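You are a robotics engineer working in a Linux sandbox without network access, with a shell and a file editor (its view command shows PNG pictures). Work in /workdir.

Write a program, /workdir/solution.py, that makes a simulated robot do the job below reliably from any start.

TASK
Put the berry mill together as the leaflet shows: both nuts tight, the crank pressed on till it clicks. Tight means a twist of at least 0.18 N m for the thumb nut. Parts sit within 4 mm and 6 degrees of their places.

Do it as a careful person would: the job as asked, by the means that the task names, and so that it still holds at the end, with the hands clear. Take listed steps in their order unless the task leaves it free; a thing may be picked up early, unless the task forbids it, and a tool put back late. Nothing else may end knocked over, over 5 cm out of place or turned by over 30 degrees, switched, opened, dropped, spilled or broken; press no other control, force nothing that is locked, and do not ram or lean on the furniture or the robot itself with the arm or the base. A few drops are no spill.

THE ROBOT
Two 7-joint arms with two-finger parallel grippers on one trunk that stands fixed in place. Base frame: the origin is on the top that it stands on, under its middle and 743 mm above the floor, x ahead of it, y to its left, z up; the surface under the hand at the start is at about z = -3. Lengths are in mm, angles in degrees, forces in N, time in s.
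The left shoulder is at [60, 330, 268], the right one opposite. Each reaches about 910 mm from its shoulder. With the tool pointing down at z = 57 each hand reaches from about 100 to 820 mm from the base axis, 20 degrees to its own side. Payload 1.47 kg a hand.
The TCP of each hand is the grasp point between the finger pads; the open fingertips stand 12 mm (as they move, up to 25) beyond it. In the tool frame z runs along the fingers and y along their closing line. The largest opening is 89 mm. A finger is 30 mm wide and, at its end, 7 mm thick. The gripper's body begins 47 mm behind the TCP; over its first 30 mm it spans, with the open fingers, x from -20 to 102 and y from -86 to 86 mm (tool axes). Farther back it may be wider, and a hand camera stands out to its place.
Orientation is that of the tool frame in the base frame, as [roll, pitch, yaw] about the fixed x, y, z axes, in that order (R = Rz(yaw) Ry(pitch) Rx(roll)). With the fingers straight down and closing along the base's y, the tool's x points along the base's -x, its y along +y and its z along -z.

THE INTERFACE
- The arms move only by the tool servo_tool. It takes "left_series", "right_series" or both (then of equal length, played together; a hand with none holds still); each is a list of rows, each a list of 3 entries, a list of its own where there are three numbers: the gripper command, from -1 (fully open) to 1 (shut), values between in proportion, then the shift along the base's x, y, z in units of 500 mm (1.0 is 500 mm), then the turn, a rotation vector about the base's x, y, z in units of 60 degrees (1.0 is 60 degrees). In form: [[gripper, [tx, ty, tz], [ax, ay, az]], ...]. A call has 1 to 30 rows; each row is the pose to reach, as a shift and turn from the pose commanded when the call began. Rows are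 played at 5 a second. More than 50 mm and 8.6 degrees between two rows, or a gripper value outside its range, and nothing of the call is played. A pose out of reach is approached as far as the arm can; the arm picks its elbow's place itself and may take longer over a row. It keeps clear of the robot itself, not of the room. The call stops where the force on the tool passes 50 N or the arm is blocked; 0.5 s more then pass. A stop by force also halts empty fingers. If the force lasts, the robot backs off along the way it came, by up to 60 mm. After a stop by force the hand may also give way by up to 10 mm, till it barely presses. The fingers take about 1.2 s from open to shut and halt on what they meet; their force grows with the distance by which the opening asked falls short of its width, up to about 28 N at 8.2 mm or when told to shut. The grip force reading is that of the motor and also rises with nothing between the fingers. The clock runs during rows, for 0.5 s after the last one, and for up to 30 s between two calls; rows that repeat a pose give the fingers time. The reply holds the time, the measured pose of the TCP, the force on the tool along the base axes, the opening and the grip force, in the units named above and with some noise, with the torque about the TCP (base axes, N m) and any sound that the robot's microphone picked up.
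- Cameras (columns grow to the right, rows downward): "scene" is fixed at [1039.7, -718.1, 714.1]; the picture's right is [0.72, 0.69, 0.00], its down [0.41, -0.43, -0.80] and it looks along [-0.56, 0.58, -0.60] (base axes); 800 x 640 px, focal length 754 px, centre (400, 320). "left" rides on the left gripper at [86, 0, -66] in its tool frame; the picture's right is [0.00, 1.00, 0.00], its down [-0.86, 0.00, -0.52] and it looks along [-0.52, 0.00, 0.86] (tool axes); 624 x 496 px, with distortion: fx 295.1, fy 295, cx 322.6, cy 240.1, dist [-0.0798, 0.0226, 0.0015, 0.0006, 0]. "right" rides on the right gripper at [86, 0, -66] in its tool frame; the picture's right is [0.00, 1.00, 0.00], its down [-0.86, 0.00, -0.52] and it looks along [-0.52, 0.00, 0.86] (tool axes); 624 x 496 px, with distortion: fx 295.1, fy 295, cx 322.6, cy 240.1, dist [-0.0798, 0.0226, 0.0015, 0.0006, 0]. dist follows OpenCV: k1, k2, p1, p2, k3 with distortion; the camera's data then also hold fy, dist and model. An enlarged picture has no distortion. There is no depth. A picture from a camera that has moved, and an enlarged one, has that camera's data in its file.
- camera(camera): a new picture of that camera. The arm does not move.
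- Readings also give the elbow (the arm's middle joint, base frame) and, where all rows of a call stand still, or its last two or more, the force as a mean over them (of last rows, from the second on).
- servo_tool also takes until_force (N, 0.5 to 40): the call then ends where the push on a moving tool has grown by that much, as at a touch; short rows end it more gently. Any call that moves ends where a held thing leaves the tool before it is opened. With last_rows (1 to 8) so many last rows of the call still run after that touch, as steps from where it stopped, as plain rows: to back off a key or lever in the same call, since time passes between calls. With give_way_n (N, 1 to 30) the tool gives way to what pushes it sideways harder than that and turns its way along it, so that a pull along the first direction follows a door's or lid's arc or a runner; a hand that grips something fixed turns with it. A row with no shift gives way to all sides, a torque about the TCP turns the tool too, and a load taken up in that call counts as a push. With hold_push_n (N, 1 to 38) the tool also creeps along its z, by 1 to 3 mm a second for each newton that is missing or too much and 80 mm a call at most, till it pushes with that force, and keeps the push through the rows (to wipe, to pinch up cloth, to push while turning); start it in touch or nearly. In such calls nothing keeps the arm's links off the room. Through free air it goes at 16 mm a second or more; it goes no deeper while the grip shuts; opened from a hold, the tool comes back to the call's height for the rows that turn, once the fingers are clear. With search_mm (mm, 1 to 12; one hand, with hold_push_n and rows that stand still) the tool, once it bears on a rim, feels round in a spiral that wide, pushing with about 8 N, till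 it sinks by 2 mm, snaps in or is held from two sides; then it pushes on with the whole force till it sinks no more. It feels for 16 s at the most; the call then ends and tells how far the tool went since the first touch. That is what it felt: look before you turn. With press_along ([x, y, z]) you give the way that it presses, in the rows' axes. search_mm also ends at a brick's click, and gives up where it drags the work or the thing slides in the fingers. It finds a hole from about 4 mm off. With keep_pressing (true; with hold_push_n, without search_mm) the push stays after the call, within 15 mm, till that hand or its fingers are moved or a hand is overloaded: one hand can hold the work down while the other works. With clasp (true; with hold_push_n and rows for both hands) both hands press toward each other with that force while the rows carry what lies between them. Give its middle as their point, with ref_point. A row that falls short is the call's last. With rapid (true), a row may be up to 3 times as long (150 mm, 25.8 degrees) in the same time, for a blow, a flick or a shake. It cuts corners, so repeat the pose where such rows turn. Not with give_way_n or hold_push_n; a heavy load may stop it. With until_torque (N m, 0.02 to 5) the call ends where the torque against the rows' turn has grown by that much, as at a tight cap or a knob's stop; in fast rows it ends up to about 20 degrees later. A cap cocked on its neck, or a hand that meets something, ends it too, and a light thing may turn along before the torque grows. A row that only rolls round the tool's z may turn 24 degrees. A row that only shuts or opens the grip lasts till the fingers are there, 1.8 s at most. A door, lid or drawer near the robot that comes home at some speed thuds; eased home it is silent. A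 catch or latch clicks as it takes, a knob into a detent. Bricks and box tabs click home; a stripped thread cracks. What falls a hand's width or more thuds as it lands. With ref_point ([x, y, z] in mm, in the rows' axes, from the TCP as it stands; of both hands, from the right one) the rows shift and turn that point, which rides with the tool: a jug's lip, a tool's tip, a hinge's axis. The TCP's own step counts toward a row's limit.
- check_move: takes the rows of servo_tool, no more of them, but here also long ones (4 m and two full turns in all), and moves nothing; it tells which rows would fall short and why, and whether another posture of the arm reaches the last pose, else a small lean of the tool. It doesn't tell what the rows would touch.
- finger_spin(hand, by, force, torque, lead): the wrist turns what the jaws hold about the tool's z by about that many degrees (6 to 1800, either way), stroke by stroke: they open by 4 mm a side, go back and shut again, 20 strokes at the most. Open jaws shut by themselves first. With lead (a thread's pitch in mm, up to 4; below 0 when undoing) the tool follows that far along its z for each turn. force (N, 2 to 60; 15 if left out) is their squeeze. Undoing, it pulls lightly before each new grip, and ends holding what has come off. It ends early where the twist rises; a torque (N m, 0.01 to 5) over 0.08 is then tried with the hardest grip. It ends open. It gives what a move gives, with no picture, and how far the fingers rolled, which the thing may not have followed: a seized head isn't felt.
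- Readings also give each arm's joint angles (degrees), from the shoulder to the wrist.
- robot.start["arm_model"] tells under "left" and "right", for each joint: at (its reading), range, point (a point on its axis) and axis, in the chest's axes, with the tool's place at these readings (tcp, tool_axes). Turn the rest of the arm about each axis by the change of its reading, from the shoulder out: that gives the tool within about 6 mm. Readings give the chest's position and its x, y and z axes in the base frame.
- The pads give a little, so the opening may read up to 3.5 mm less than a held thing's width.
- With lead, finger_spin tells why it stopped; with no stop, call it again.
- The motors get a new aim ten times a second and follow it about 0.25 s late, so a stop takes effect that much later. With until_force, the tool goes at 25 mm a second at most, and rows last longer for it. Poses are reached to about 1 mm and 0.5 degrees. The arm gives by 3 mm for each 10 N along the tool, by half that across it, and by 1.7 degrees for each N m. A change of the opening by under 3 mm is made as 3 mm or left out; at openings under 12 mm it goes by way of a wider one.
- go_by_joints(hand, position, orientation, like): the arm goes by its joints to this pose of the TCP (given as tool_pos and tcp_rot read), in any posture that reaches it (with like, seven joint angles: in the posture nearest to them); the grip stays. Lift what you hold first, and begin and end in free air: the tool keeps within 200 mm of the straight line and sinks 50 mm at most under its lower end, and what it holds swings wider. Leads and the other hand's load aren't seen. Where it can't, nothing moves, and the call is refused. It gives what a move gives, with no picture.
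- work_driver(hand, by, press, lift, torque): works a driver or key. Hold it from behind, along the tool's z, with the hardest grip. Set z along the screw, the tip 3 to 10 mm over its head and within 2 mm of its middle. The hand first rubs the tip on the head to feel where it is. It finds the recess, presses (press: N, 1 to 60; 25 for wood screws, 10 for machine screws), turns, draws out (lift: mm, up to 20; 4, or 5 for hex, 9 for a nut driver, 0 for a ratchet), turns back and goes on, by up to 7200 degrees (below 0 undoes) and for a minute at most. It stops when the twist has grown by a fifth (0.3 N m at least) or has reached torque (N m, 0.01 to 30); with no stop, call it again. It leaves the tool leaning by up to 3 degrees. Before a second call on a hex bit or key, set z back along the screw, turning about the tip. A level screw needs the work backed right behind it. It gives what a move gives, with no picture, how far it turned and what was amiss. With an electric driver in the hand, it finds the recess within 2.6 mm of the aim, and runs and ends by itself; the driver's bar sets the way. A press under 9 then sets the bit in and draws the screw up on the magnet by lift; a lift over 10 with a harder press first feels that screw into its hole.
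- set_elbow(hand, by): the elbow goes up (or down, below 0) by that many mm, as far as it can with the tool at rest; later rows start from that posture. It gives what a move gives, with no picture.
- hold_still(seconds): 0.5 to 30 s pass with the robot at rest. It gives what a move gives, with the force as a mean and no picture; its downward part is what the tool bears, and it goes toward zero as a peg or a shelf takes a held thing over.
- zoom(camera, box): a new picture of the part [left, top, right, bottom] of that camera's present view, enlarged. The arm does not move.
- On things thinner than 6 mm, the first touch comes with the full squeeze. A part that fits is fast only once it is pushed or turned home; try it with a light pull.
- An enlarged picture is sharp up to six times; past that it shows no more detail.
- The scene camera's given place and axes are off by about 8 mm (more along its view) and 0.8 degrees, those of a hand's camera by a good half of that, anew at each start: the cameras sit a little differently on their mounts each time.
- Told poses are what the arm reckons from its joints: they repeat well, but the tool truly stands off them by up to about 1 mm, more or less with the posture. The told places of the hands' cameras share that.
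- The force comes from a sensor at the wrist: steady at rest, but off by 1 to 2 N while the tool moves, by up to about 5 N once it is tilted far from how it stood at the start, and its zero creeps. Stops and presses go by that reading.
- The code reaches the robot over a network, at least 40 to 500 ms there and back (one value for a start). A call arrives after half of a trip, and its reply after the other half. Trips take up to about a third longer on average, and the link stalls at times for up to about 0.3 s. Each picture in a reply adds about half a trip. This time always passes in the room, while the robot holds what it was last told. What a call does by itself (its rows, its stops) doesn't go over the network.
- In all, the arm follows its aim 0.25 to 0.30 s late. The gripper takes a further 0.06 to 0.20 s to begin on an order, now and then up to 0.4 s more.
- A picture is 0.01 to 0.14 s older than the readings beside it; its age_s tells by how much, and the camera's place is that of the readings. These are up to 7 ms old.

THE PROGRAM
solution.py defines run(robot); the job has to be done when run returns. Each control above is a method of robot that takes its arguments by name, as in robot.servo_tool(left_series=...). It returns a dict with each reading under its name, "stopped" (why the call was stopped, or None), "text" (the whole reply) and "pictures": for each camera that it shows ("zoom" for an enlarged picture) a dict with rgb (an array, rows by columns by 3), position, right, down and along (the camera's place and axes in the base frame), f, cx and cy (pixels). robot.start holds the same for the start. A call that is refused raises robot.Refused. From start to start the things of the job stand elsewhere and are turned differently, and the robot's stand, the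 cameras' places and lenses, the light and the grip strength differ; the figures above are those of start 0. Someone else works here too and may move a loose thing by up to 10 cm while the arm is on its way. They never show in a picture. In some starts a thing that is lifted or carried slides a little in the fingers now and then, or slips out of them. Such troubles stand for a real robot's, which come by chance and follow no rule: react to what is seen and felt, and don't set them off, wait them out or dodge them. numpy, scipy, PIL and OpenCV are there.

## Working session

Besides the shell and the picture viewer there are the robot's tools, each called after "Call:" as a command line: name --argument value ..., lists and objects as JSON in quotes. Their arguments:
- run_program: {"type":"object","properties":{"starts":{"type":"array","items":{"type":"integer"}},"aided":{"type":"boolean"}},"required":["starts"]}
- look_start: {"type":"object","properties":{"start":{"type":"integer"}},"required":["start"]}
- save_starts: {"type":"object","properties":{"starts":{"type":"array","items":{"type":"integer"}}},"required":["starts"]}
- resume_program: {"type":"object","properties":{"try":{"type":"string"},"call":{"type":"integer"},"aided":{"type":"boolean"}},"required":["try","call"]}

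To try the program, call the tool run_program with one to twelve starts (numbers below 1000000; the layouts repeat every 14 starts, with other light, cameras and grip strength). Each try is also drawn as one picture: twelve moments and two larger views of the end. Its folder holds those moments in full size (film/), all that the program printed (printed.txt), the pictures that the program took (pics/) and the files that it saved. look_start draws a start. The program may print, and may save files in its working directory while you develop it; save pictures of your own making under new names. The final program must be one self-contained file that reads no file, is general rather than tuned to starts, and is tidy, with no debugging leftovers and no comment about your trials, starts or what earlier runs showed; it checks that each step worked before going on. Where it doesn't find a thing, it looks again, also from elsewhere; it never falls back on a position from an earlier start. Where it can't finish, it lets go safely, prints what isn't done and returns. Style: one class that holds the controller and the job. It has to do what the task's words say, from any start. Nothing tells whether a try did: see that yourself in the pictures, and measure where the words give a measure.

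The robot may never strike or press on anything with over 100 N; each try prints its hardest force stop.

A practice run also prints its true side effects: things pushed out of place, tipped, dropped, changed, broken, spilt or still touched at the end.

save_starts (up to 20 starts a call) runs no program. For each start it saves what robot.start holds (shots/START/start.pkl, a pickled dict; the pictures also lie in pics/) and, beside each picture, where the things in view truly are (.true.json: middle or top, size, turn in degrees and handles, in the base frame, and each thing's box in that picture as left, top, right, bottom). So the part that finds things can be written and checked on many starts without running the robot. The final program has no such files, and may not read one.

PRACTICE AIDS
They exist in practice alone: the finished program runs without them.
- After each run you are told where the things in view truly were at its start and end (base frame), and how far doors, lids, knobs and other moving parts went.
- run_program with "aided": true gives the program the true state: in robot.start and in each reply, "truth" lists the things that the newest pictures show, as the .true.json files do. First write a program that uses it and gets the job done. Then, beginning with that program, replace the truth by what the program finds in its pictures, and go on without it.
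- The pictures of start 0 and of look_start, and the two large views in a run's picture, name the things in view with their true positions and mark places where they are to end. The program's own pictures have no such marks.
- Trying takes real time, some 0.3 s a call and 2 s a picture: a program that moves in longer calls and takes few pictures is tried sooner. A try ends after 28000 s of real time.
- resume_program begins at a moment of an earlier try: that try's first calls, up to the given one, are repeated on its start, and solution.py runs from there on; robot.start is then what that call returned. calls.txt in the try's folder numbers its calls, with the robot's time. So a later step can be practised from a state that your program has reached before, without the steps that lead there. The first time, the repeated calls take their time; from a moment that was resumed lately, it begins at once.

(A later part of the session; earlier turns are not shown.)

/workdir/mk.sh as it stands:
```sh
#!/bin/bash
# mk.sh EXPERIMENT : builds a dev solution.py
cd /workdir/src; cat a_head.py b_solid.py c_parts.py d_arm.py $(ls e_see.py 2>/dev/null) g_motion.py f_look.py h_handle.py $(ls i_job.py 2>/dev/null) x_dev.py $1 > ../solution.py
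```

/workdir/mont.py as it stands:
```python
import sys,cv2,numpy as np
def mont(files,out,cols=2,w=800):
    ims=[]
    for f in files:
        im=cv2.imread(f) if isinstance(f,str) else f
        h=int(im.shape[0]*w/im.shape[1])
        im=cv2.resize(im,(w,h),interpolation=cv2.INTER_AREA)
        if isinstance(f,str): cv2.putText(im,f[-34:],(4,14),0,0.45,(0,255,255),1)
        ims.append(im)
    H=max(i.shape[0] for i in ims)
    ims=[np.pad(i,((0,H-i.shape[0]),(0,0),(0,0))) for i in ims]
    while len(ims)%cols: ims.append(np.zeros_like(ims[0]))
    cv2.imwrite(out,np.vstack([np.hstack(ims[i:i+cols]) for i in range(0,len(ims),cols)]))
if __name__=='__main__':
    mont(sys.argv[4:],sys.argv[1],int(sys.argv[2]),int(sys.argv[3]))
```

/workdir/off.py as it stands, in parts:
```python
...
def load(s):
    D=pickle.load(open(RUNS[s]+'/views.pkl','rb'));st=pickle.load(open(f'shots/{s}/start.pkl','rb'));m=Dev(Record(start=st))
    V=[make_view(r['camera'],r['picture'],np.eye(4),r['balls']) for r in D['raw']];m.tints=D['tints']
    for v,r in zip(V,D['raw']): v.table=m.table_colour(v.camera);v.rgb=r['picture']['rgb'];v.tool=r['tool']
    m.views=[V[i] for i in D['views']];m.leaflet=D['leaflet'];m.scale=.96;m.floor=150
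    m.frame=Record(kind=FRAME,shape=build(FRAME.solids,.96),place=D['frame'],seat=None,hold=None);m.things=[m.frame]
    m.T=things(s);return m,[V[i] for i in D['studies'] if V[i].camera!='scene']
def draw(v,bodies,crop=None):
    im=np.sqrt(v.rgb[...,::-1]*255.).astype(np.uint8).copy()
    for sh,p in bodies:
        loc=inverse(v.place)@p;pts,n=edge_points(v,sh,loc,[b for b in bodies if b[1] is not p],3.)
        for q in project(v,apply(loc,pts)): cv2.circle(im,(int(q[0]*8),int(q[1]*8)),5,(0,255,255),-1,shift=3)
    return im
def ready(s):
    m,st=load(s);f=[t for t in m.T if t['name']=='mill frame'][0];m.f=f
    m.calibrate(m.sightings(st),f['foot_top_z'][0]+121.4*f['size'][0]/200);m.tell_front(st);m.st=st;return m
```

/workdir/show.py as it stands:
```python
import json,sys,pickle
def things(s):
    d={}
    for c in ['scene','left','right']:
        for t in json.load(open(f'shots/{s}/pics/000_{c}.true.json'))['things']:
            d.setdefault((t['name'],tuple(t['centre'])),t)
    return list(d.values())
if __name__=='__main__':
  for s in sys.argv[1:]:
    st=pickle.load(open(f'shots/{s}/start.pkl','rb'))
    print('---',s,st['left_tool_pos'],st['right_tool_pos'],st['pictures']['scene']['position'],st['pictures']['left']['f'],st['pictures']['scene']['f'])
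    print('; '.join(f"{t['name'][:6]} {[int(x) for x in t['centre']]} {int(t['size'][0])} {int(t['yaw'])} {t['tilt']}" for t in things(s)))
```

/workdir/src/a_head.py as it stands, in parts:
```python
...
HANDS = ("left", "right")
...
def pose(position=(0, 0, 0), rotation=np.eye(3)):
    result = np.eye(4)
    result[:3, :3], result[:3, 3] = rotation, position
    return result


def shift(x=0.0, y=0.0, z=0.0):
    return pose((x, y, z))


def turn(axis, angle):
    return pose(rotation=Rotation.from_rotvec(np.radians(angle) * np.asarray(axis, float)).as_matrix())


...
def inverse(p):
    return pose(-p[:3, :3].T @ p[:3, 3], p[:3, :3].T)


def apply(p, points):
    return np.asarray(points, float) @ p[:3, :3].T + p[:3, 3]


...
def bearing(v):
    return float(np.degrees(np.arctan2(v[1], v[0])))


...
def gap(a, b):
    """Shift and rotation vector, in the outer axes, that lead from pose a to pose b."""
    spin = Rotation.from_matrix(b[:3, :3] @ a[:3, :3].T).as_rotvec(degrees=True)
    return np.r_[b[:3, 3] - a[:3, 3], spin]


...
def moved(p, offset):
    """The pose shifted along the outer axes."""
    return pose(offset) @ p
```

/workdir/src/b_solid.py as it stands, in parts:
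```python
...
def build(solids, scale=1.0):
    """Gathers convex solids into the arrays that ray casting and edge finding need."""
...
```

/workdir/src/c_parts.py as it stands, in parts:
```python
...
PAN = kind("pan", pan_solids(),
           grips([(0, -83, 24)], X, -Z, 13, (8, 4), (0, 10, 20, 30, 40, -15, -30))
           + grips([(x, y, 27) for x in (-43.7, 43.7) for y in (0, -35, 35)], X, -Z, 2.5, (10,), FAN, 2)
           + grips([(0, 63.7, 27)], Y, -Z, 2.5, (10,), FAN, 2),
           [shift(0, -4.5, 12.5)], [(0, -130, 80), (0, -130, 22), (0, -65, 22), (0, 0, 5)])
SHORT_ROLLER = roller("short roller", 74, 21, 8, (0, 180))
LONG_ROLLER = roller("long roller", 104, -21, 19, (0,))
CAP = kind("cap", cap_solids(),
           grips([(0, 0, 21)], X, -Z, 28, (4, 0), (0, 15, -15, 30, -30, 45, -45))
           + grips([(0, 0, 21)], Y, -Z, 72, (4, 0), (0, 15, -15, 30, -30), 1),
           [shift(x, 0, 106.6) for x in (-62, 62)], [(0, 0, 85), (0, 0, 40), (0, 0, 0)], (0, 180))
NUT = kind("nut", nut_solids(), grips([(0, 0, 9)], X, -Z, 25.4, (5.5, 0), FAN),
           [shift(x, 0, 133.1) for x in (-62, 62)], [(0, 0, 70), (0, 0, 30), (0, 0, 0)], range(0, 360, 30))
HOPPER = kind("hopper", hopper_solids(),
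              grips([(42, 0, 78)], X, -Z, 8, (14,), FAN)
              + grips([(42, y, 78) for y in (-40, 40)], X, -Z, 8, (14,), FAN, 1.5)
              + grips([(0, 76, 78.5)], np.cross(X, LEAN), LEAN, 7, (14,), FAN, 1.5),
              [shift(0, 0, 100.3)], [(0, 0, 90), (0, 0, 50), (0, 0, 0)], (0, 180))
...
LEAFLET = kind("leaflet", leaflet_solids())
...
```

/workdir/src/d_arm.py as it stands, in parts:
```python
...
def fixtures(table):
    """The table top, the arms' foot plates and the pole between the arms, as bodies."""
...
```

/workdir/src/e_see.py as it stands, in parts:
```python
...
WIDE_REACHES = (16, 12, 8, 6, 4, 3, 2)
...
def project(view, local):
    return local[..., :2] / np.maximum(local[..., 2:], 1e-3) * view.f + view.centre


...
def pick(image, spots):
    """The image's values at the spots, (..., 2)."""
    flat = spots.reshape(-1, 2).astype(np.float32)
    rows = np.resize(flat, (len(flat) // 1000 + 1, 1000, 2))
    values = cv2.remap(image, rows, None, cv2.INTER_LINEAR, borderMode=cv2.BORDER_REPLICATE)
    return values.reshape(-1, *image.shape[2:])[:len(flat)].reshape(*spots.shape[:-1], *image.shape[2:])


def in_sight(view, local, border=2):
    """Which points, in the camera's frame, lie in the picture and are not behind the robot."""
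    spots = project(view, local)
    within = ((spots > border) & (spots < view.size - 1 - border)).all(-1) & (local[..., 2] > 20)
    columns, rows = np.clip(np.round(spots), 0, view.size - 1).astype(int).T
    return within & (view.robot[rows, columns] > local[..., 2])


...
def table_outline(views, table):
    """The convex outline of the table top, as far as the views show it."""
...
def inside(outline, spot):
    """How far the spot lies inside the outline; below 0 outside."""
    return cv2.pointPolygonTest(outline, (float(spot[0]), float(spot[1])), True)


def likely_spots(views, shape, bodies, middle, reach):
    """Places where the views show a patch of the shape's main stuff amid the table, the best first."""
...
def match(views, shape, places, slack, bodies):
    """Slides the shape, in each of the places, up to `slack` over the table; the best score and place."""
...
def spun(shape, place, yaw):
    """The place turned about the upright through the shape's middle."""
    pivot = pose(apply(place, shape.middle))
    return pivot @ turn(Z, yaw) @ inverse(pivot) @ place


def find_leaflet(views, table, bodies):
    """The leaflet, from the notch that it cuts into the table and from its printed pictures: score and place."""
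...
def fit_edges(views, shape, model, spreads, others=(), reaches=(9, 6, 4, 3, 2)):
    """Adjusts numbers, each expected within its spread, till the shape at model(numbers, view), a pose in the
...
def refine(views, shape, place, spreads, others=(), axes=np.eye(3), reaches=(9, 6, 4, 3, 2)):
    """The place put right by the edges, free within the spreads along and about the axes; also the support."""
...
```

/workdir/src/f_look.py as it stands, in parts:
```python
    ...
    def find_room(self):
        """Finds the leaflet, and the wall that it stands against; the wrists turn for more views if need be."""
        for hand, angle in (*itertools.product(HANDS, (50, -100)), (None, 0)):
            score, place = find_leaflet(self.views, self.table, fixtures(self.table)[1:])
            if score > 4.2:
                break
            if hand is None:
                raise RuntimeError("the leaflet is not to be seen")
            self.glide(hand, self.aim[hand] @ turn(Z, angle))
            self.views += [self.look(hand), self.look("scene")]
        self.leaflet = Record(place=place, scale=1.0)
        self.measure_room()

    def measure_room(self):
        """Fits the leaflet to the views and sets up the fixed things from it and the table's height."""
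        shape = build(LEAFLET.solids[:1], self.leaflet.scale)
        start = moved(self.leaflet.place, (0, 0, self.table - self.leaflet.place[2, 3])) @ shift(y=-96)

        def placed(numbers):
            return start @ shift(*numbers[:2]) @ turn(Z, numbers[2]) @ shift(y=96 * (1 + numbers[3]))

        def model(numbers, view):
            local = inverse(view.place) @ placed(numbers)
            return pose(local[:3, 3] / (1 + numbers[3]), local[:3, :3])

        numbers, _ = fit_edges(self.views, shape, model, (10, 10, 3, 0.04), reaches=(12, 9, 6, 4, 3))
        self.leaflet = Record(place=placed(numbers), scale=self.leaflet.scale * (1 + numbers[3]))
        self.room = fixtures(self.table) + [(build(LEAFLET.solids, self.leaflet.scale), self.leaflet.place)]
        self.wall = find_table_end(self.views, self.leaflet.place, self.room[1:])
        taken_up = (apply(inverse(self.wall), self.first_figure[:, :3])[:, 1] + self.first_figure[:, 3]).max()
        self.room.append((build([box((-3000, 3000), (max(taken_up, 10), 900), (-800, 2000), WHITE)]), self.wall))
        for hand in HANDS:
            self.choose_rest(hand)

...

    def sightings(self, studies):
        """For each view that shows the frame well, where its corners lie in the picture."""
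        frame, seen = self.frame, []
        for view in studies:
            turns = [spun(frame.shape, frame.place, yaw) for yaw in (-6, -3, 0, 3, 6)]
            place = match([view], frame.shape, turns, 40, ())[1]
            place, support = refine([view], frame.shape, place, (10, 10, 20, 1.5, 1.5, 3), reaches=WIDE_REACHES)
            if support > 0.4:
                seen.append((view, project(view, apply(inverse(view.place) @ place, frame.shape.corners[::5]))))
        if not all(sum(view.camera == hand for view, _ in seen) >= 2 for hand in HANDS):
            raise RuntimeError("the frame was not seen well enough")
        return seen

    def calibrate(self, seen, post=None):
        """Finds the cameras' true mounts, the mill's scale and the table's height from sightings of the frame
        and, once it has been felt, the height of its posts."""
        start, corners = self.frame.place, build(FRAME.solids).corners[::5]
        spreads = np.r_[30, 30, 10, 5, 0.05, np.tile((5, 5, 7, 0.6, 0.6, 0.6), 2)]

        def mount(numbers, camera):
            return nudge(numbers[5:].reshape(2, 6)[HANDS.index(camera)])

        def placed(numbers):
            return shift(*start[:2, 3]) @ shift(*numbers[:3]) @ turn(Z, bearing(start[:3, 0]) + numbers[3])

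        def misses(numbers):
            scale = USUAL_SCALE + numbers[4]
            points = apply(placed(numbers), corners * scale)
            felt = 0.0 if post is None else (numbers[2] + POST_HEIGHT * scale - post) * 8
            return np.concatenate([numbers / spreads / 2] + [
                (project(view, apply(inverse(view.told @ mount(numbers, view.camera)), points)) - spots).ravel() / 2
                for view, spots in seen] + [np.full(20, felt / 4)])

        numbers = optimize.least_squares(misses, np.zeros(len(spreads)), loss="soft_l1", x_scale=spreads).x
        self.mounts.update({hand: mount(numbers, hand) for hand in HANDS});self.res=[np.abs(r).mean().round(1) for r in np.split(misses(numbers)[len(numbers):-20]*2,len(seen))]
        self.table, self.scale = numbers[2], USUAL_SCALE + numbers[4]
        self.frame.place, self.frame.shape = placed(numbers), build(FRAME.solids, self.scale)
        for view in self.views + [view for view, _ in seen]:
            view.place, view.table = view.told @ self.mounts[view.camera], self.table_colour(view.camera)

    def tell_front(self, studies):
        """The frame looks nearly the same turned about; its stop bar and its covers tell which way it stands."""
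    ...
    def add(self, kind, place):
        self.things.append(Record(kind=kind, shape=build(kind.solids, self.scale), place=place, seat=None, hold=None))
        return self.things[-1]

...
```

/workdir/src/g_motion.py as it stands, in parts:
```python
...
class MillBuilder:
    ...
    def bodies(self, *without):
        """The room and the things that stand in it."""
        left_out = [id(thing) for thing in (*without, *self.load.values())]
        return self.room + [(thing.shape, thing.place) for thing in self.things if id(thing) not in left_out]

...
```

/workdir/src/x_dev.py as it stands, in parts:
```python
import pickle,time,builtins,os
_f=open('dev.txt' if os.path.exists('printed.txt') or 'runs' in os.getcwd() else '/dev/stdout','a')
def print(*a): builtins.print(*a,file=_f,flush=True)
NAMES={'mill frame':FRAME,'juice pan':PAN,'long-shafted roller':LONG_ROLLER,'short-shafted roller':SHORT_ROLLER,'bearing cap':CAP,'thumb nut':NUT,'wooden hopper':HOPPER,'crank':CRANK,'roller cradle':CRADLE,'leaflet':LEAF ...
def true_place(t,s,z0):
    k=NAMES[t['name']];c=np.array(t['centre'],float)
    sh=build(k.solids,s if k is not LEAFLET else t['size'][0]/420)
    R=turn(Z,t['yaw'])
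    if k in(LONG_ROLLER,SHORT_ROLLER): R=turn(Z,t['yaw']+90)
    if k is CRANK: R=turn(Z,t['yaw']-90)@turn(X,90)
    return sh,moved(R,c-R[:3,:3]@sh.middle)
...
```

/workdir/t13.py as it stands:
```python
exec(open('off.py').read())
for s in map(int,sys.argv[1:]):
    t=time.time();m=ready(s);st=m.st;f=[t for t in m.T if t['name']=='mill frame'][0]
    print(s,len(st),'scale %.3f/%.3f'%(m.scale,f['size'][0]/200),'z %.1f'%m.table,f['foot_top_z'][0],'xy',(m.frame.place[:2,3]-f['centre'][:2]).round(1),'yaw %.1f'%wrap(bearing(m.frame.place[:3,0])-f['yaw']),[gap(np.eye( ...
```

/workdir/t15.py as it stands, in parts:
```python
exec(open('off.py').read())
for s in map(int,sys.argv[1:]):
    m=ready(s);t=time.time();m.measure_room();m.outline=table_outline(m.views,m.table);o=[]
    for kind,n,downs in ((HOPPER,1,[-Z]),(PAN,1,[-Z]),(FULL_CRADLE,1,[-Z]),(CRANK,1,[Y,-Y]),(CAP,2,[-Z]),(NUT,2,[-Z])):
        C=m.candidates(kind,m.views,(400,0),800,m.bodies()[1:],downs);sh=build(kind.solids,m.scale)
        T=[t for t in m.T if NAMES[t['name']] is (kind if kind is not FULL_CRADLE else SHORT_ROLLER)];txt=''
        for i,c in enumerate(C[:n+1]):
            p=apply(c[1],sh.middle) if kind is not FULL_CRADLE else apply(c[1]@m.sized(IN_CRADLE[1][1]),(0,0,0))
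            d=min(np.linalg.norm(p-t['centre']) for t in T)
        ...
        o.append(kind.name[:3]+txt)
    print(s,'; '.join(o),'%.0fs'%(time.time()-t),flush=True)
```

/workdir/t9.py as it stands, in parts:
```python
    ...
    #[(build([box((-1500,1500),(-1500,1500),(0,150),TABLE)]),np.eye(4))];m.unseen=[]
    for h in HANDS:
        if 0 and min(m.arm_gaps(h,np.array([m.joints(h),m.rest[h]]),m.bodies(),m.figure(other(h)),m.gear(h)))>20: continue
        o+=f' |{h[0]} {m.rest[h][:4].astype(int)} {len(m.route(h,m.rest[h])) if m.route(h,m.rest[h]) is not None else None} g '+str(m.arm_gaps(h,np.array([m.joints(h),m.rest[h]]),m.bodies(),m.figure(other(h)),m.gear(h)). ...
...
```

```bash
cd /workdir && sed -i 's/,flush=True)$/)/' t15.py; sed -i "s|else '/dev/stdout','a')|else '/dev/stdout','a') if 'runs' in os.getcwd() or os.path.exists('printed.txt') else __import__('sys').stdout|" src/x_dev.py; ./mk.sh x10.py; export OMP_NUM_THREADS=1 OPENBLAS_NUM_THREADS=1; (python3 t15.py 14 1 4 5 6 2 3 > o1.txt &  python3 t15.py 7 10 11 12 13 8 9 > o2.txt; wait); cat o1.txt o2.txt; cat > t14.py <<'E'
exec(open('off.py').read())
from mont import mont
m=ready(int(sys.argv[1]))
mont([draw(v,[(m.frame.shape,m.frame.place)]) for v in m.st[:4]],'v/a.png',4,400)
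E
python3 t14.py 10
```

```text
14 hop 0.53/42 | 0.21; pan 0.72 | 0.49; rol 0.84 | 0.26; cra 0.77 | 0.44; cap 0.89 0.88 | 0.39; nut 0.89 0.89 | 0.62 15s
1 hop 0.86 | 0.19; pan 0.86/3 | 0.52; rol 0.81/69 |; cra 0.80/3 | 0.32; cap 0.85/4 0.53/12 | 0.40; nut 0.84 0.81 | 0.60 12s
4 hop 0.51 | 0.17; pan 0.81 | 0.51; rol 0.88 | 0.26; cra 0.91 | 0.35; cap 0.89/3 0.88 | 0.70; nut 0.85 0.78 | 0.58 12s
5 hop 0.77 | 0.23; pan 0.88 | 0.35; rol 0.79 | 0.23; cra 0.74 | 0.31; cap 0.80 0.70 | 0.31; nut 0.86 0.66/3 | 0.58 13s
6 hop 0.77 | 0.57; pan 0.86/4 | 0.60; rol 0.78/4 |; cra 0.86 | 0.32/25; cap 0.82 0.40/298 | 0.32; nut 0.81 0.80/3 | 0.62 12s
2 hop 0.80 | 0.18; pan 0.87 | 0.41; rol 0.77 | 0.37; cra 0.85 | 0.34/25; cap 0.91 0.89 | 0.48; nut 0.78 0.75 | 0.56 15s
3 hop 0.69/3 | 0.28; pan 0.85/5 | 0.58; rol 0.73 | 0.34; cra 0.85/5 | 0.34/25; cap 0.85/3 0.76 | 0.27; nut 0.76/4 0.63/763 | 0.60 13s
7 hop 0.78 | 0.32; pan 0.91 | 0.51; rol 0.89 | 0.30; cra 0.89 | 0.33/22; cap 0.88 0.86 | 0.29; nut 0.82 0.53/3 | 0.53 14s
10 hop 0.54 | 0.18; pan 0.57/5 | 0.49; rol 0.75 | 0.42; cra 0.42 | 0.26; cap 0.69/6 0.60/7 | 0.37; nut 0.69 0.66/183 | 0.52 12s
11 hop 0.95 | 0.20; pan 0.90 | 0.44; rol 0.91 | 0.26; cra 0.86 | 0.36/22; cap 0.91 0.90 | 0.40; nut 0.89 0.87 | 0.66 13s
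12 hop 0.75 | 0.20; pan 0.72 | 0.48; rol 0.76 | 0.13; cra 0.66 | 0.19; cap 0.83 0.70/3 | 0.41; nut 0.66/263 0.60 | 0.59/4 11s
13 hop 0.91 | 0.23; pan 0.77 | 0.43; rol 0.78 | 0.27; cra 0.80 | 0.30/28; cap 0.75 0.69 | 0.62; nut 0.89 0.75 | 0.66 13s
8 hop 0.48/33 | 0.19; pan 0.63/7 | 0.43; rol 0.52/73 | 0.26; cra 0.41/12 | 0.38; cap 0.71/470 0.66/14 | 0.52/10; nut 0.57/8 0.53/11 | 0.51 14s
9 hop 0.56/12 | 0.23; pan 0.78/5 | 0.44; rol 0.64/7 | 0.37; cra 0.62/10 | 0.31/19; cap 0.65/922 0.60/10 | 0.55; nut 0.78/8 0.61/576 | 0.60 14s
```

View /workdir/v/a.png

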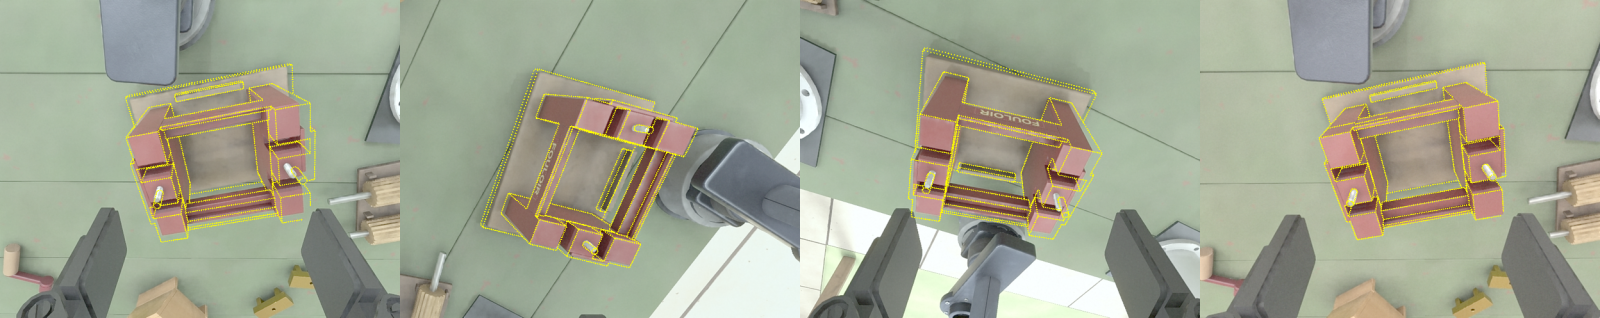

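```bash
cd /workdir && python3 - <<'E'
p='src/f_look.py';s=open(p).read()
a=s.index("    def sightings");b=s.index("    def calibrate")
s=s[:a]+'''    def sightings(self, studies):
        """For each view that shows the frame well, where its corners lie in the picture."""
        frame, seen = self.frame, []
        for view in studies:
            turns = [spun(frame.shape, frame.place, yaw) for yaw in (-6, -3, 0, 3, 6)]
            fits = [refine([view], frame.shape, start, (10, 10, 20, 1.5, 1.5, 3), reaches=reaches)
                    for start in (frame.place, match([view], frame.shape, turns, 40, ())[1])
                    for reaches in (WIDE_REACHES, WIDE_REACHES[2:])]
            place, support = max(fits, key=lambda fit: fit[1])
            self.sup = getattr(self, 'sup', []) + [round(float(support), 2)]
            if support > 0.55:
                seen.append((view, project(view, apply(inverse(view.place) @ place, frame.shape.corners[::5]))))
        if not all(sum(view.camera == hand for view, _ in seen) >= 2 for hand in HANDS):
            raise RuntimeError("the frame was not seen well enough")
        return seen

'''+s[b:]
s=s.replace("for view in self.views + [view for view, _ in seen]:","for view in self.views + studies:").replace("def calibrate(self, seen, post=None):","def calibrate(self, studies, post=None):")
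s=s.replace("        start, corners = self.frame.place, build","        seen, start, corners = self.sightings(studies), self.frame.place, build")
open(p,'w').write(s)
s=open('off.py').read()
s=s.replace("m.calibrate(m.sightings(st),f['foot_top_z'][0]+121.4*f['size'][0]/200);m.tell_front(st);","m.calibrate(st);m.tell_front(st);m.calibrate(st,f['foot_top_z'][0]+121.4*f['size'][0]/200);")
open('off.py','w').write(s)
s=open('t13.py').read().replace("[float(r) for r in m.res]","max(m.res),min(m.sup[:len(st)]),min(m.sup[len(st):])").replace("m.mounts.values()","list(m.mounts.values())[:2]")
open('t13.py','w').write(s)
E
./mk.sh x10.py; cat > t16.py <<'E'
exec(open('off.py').read())
from mont import mont
ims=[]
for s in map(int,sys.argv[1:]):
    m=ready(s);m.measure_room();m.outline=table_outline(m.views,m.table);o=[]
    for t in m.T:
        if NAMES[t['name']] in (PAN,HOPPER,LONG_ROLLER,SHORT_ROLLER): m.add(NAMES[t['name']],true_place(t,m.scale,m.table)[1])
    for kind in (CAP,NUT):
        sh=build(kind.solids,m.scale);S=likely_spots(m.views,sh,m.bodies()[1:],(400,0,m.table+sh.middle[2]),800);S=np.array([p for p in S if inside(m.outline,p)>0])
        for t in m.T:
            if NAMES[t['name']] is kind:
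                d=np.linalg.norm(S-t['centre'],axis=1);o.append(f"{kind.name} {d.argmin()}/{d.min():.0f}")
                if d.argmin()>2 or d.min()>25: o[-1]+=f" {t['centre'][:2]} in {inside(m.outline,t['centre']):.0f} {S[:d.argmin()][:4,:2].round().astype(int).tolist()}"
    print(s,o)
E
export OMP_NUM_THREADS=1 OPENBLAS_NUM_THREADS=1; ( (python3 t13.py 14 1 4 5 6; python3 t16.py 14 1 4 5 6 3) > o1.txt &  (python3 t13.py 7 10 11 12 13; python3 t16.py 7 10 11 12 13) > o2.txt; wait); cat o1.txt o2.txt
```

```text
14 8 scale 0.939/0.940 z -2.9 -3.0 xy [-0.  -0.3] yaw 0.1 [[4, 1, 2], [-2, -1, -1]] 0.3 0.78 0.8 5s
1 6 scale 0.949/0.950 z -0.8 -1.0 xy [-0.1 -0.8] yaw -0.5 [[-1, 1, -5], [0, 5, -4]] 0.6 0.84 0.84 4s
4 7 scale 0.979/0.980 z -0.9 -1.0 xy [-0.2 -0.6] yaw 0.5 [[1, 0, -12], [-4, 2, 1]] 0.4 0.81 0.81 4s
5 8 scale 0.993/0.995 z -2.8 -3.0 xy [ 0.4 -0.1] yaw 0.2 [[0, 0, 12], [-1, 1, 3]] 0.7 0.57 0.79 5s
6 7 scale 0.978/0.985 z -8.2 -9.0 xy [ 0.4 -1.4] yaw -0.3 [[-6, 0, 12], [-4, -3, -4]] 0.6 0.79 0.78 4s
14 ['cap 1/2', 'cap 0/7', 'nut 4/2 [47.0, 247.0] in 229 [[795, -133], [203, 203], [-21, -272], [827, -123]]', 'nut 1/2']
1 ['cap 1/6', 'cap 0/6', 'nut 1/4', 'nut 0/3']
4 ['cap 0/4', 'cap 1/2', 'nut 0/2', 'nut 1/1']
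5 ['cap 0/2', 'cap 1/3', 'nut 0/4', 'nut 1/3']
6 ['cap 17/185 [552.0, 439.0] in 205 [[101, 144], [389, -75], [240, 496], [331, -453]]', 'cap 0/3', 'nut 1/7', 'nut 0/4']
3 ['cap 0/5', 'cap 1/4', 'nut 4/6 [571.0, 563.0] in 258 [[683, 208], [144, -325], [144, -272], [165, 107]]', 'nut 0/7']
7 8 scale 0.976/0.980 z -1.5 -2.0 xy [-0.6 -0. ] yaw 0.0 [[-1, -1, -7], [-1, -3, -2]] 0.6 0.78 0.78 5s
7 ['cap 0/2', 'cap 1/2', 'nut 0/2', 'nut 1/2']Traceback (most recent call last):
  File "/workdir/t13.py", line 3, in <module>
    t=time.time();m=ready(s);st=m.st;f=[t for t in m.T if t['name']=='mill frame'][0]
                    ~~~~~^^^
  File "<string>", line 20, in ready
  File "<string>", line 1192, in calibrate
  File "<string>", line 1186, in sightings
RuntimeError: the frame was not seen well enough
Traceback (most recent call last):
  File "/workdir/t16.py", line 5, in <module>
    m=ready(s);m.measure_room();m.outline=table_outline(m.views,m.table);o=[]
  File "<string>", line 20, in ready
  File "<string>", line 1192, in calibrate
  File "<string>", line 1186, in sightings
RuntimeError: the frame was not seen well enough
```

```bash
cd /workdir && cat > t17.py <<'E'
exec(open('off.py').read())
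from mont import mont
m,st=load(10);f=m.frame;ims=[];print(f.place[:3,3],bearing(f.place[:3,0]))
for v in st[:4]:
    turns = [spun(f.shape, f.place, yaw) for yaw in (-6, -3, 0, 3, 6)];sc,p=match([v], f.shape, turns, 40, ());r,su=refine([v],f.shape,p,(10, 10, 20, 1.5, 1.5, 3), reaches=WIDE_REACHES)
    print(v.camera,round(sc,2),p[:3,3].round(),round(bearing(p[:3,0])),su.round(2),r[:3,3].round(),v.table.round(2));ims.append(draw(v,[(f.shape,p)]))
m=ready(6);P=np.array([552,439,4.])
for v in m.views:
    l=apply(inverse(v.place),[P])
    if in_sight(v,l)[0]:
        u=project(v,l)[0];ims.append(cv2.resize(cv2.getRectSubPix(v.rgb[...,::-1].copy(),(100,80),tuple(map(float,u))),(400,320)));print((pick(v.tint,u[None])[0]-v.table).round(2))
mont(ims[:12],'v/a.png',4,330)
E
python3 t17.py
```

```text
[152.06660065  58.33727044   0.        ] -76.00000000000003
right 0.73 [152.  80.   0.] -76 0.45 [157.  81.  -7.] [-0.17 -0.25  4.77]
right 0.8 [141.  69.   0.] -76 0.84 [127.  68. -30.] [-0.17 -0.25  4.77]
right 0.7 [152.  58.   0.] -79 0.41 [154.  56.  -5.] [-0.17 -0.25  4.77]
left 0.77 [152.  69.   0.] -73 0.8 [154.  76. -16.] [-0.1  -0.27  4.76]
[ 0.15 -0.29 -0.98]
[0.16 0.11 0.37]
[ 0.4  -0.54 -0.25]
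[ 0.41 -0.58 -0.31]
[ 0.5   0.13 -0.11]
[ 0.41 -0.59 -0.34]
[0.18 0.12 0.43]
[0.16 0.11 0.37]
[ 0.14 -0.28 -1.02]
```

View /workdir/v/a.png

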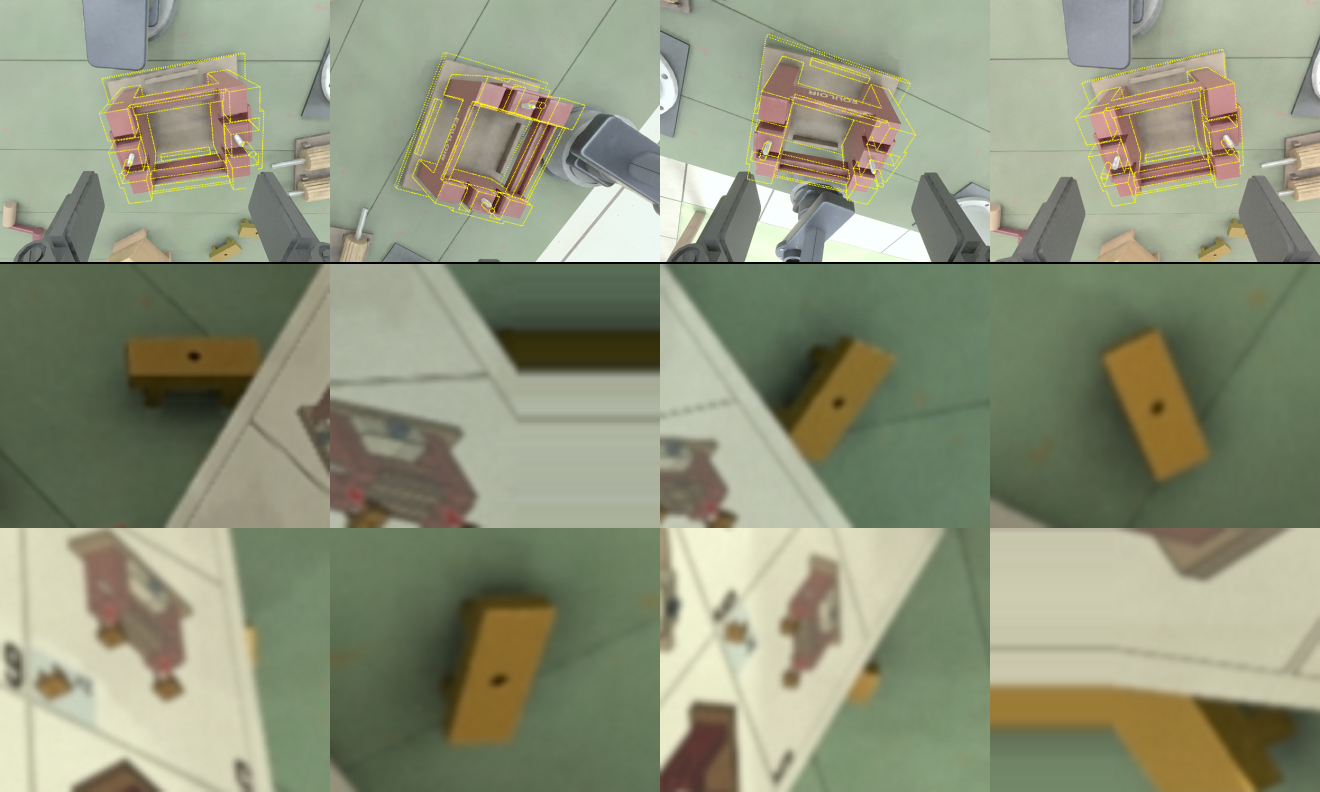

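```bash
cd /workdir && python3 - <<'E'
p='src/f_look.py';s=open(p).read()
a=s.index("            turns = [spun(frame.shape, frame.place, yaw)");b=s.index("            place, support = max(fits")
s=s[:a]+'''            turns = [spun(frame.shape, frame.place, yaw) for yaw in (-6, -3, 0, 3, 6)]
            rough = match([view], frame.shape, turns, 40, ())[1]
            ray = apply(rough, frame.shape.middle) - view.place[:3, 3]
            fits = [refine([view], frame.shape, start, (10, 10, 20, 1.5, 1.5, 3), reaches=WIDE_REACHES)
                    for start in [frame.place] + [moved(rough, share * ray) for share in (-0.04, 0, 0.04, 0.08)]]
'''+s[b:]
s=s.replace("if support > 0.55:","if support > 0.62:")
open(p,'w').write(s)
E
./mk.sh x10.py; cat > t18.py <<'E'
exec(open('off.py').read())
def err(m):
    for t in m.T:
        if t['name']=='leaflet':
            sh,p=true_place(t,1,0);g=gap(p,m.leaflet.place);return f"{(g[:3]@p[:3,:3])[:2].round().astype(int)} {g[5]:.1f} {m.leaflet.scale-t['size'][0]/420:.2f}"
for s in map(int,sys.argv[1:]):
    m=ready(s);a=err(m);m.measure_room();b=err(m);t=time.time();m.find_room();print(s,min(m.sup),a,'|',b,'|',err(m),'%.0fs'%(time.time()-t))
E
export OMP_NUM_THREADS=1 OPENBLAS_NUM_THREADS=1; ( python3 t18.py 14 1 4 5 6 0  > o1.txt &  python3 t18.py 7 10 11 12 13 2 > o2.txt; wait); cat o1.txt o2.txt
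```

```text
14 0.79 [-12  78] -1.0 0.04 | [-14  78] -1.4 0.05 | [1 3] 0.2 0.01 3s
1 0.84 [1 5] -1.8 0.02 | [0 3] -1.1 0.01 | [-3  2] -0.6 0.02 2s
4 0.82 [ 3 -6] -0.6 -0.02 | [0 1] -0.2 0.00 | [1 1] -0.2 0.00 2s
5 0.7 [-4  1] -0.5 -0.02 | [-2  0] -0.3 -0.00 | [-1  0] -0.1 -0.00 3s
6 0.79 [-3  9] 1.6 -0.03 | [0 2] 0.7 0.00 | [-5 10] 2.5 -0.03 2s
0 0.8 [-39  54] -0.5 0.05 | [-39  53] -0.8 0.05 | [-3 27] 9.3 0.01 3s
7 0.78 [-5  6] 2.6 -0.01 | [1 2] 0.7 0.00 | [-4 -2] 0.2 -0.02 3s
10 0.75 [-3  9] 0.6 0.02 | [0 2] 0.6 0.00 | [0 2] 0.6 0.00 2s
11 0.82 [ 3 20] -0.4 0.02 | [ 4 13] 0.4 0.02 | [0 5] -1.0 0.01 3s
12 0.8 [-1 -3] 1.8 -0.02 | [0 0] 0.7 -0.00 | [-1  3] 0.3 0.00 3s
13 0.79 [1 5] 0.1 0.00 | [1 2] 0.6 0.01 | [1 2] 0.6 0.01 3s
2 0.83 [-9  0] 0.7 0.03 | [0 3] -0.1 0.01 | [0 3] -0.1 0.01 3s
```

```bash
cd /workdir && python3 - <<'E'
p='src/f_look.py';s=open(p).read()
s=s.replace("(-800, 2000)","(-5, 2000)")
s=s.replace("find_leaflet(self.views, self.table, fixtures(self.table)[1:])","find_leaflet(self.views, self.table, fixtures(self.table)[1:] + self.bodies()[len(self.room):])")
a=s.index("        shape = build(LEAFLET.solids[:1]");b=s.index("        self.room = fixtures(self.table) + [")
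s=s[:a]+'''        shape, things, fits = build(LEAFLET.solids[:1], self.leaflet.scale), self.bodies()[len(self.room):], []
        for forward_by in (0, 25, 50, 75, -25):
            foot = moved(self.leaflet.place, (0, 0, self.table - self.leaflet.place[2, 3])) @ shift(y=-96 - forward_by)

            def placed(numbers):
                return foot @ shift(*numbers[:2]) @ turn(Z, numbers[2]) @ shift(y=96 * (1 + numbers[3]))

            def model(numbers, view):
                local = inverse(view.place) @ placed(numbers)
                return pose(local[:3, 3] / (1 + numbers[3]), local[:3, :3])

            numbers, support = fit_edges(self.views, shape, model, (10, 10, 3, 0.04), things, (12, 9, 6, 4, 3))
            fits.append(Record(place=placed(numbers), scale=self.leaflet.scale * (1 + numbers[3]), support=support))
        self.leaflet = max(fits, key=lambda fit: fit.support)
'''+s[b:]
open(p,'w').write(s)
s=open('t18.py').read().replace("{m.leaflet.scale-t['size'][0]/420:.2f}","{m.leaflet.scale-t['size'][0]/420:.2f} s{getattr(m.leaflet,'support',0):.2f}")
open('t18.py','w').write(s)
s=open('t9.py').read().replace("    for h in HANDS:\n","    o+=f' {m.leaflet.support:.2f}'\n    for h in ():\n")
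open('t9.py','w').write(s)
E
./mk.sh x10.py; export OMP_NUM_THREADS=1 OPENBLAS_NUM_THREADS=1; ( (python3 t18.py 14 0 6; python3 t9.py 0 14 28 42 56 8 11; python3 t16.py 6 3 14)  > o1.txt &  (python3 t18.py 11 7;python3 t13.py 10 11 12 13; python3 t9.py 21 24 26 10 ; python3 t16.py 10 11 12 13 ) > o2.txt; wait); cat o1.txt o2.txt | sed 's/wall.*dsh//'
```

```text
14 0.79 [-12  78] -1.0 0.04 s0.00 | [1 3] 0.1 0.01 s0.61 | [1 3] 0.2 0.01 s0.62 3s
0 0.8 [-39  54] -0.5 0.05 s0.00 | [-37   1] 0.4 0.03 s0.51 | [4 4] 7.7 -0.01 s0.38 3s
6 0.79 [-3  9] 1.6 -0.03 s0.00 | [0 2] 0.7 0.00 s0.59 | [-1 -8] 1.7 -0.05 s0.51 3s
 0    0  209 +10 rel 0.0 130 L[-39.  54.] 0.70
 0   14  196 +10 rel 0.0 90 L[-13.  78.] 0.75
 0   28  140 +10 rel -0.5 130 L[ 10. -14.] 0.64
 0   42  98 +38 rel 1.5 130 L[ 25. -53.] 0.49
 0   56  143 +10 rel -2.0 120 L[-6.  4.] 0.60
 8    8  129 +10 rel -3.5 110 L[34.  8.] 0.51
11   11  185 +10 rel 6.0 130 L[ 8. 18.] 0.70
6 ['cap 1/9', 'cap 0/3', 'nut 0/7', 'nut 1/7']
3 ['cap 0/3', 'cap 1/4', 'nut 3/6 [571.0, 563.0] in 258 [[688, 213], [139, -267], [165, 107]]', 'nut 0/3']
14 ['cap 0/2', 'cap 1/7', 'nut 4/6 [47.0, 247.0] in 229 [[795, -133], [-21, -272], [827, -123], [208, 203]]', 'nut 3/7 [201.0, 201.0] in 290 [[795, -133], [-21, -272], [827, -123]]']
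11 0.82 [ 3 20] -0.4 0.02 s0.00 | [0 2] 0.3 0.00 s0.70 | [0 2] 0.3 0.00 s0.70 3s
7 0.78 [-5  6] 2.6 -0.01 s0.00 | [1 2] 0.7 0.00 s0.60 | [ 4 -7] -0.3 -0.05 s0.57 3s
10 7 scale 0.924/0.925 z -2.9 -3.0 xy [-0.2 -0.1] yaw -0.1 [[-4, -1, -2], [-6, 0, -10]] 0.4 0.75 0.78 7s
11 8 scale 0.925/0.925 z 0.0 0.0 xy [-0.  -0.4] yaw -0.1 [[-4, 1, -2], [2, -1, 0]] 0.5 0.82 0.82 7s
12 7 scale 0.949/0.950 z -4.9 -5.0 xy [-0.4 -0.4] yaw -0.2 [[-3, 4, -10], [-2, 4, -4]] 0.5 0.8 0.8 7s
13 8 scale 0.996/1.000 z -8.5 -9.0 xy [ 0.1 -0.9] yaw 0.3 [[-1, 0, -5], [-1, -3, 8]] 0.4 0.79 0.79 8s
 7   21  350 +10 rel 3.5 130 L[ 1. -5.] 0.69
10   24  710 +10 rel -3.0 95 L[17.  7.] 0.67
12   26  215 +10 rel 4.5 100 L[4. 4.] 0.61
10   10  708 +10 rel -3.5 100 L[-20.   3.] 0.51
10 ['cap 1/7', 'cap 0/1', 'nut 1/7', 'nut 4/8 [379.0, 579.0] in 157 [[523, 64], [523, 251], [453, 0], [133, 283]]']
11 ['cap 0/10', 'cap 1/6', 'nut 0/6', 'nut 1/6']
12 ['cap 1/8', 'cap 0/5', 'nut 2/2', 'nut 0/1']
13 ['cap 0/7', 'cap 1/7', 'nut 0/2', 'nut 1/4']
```

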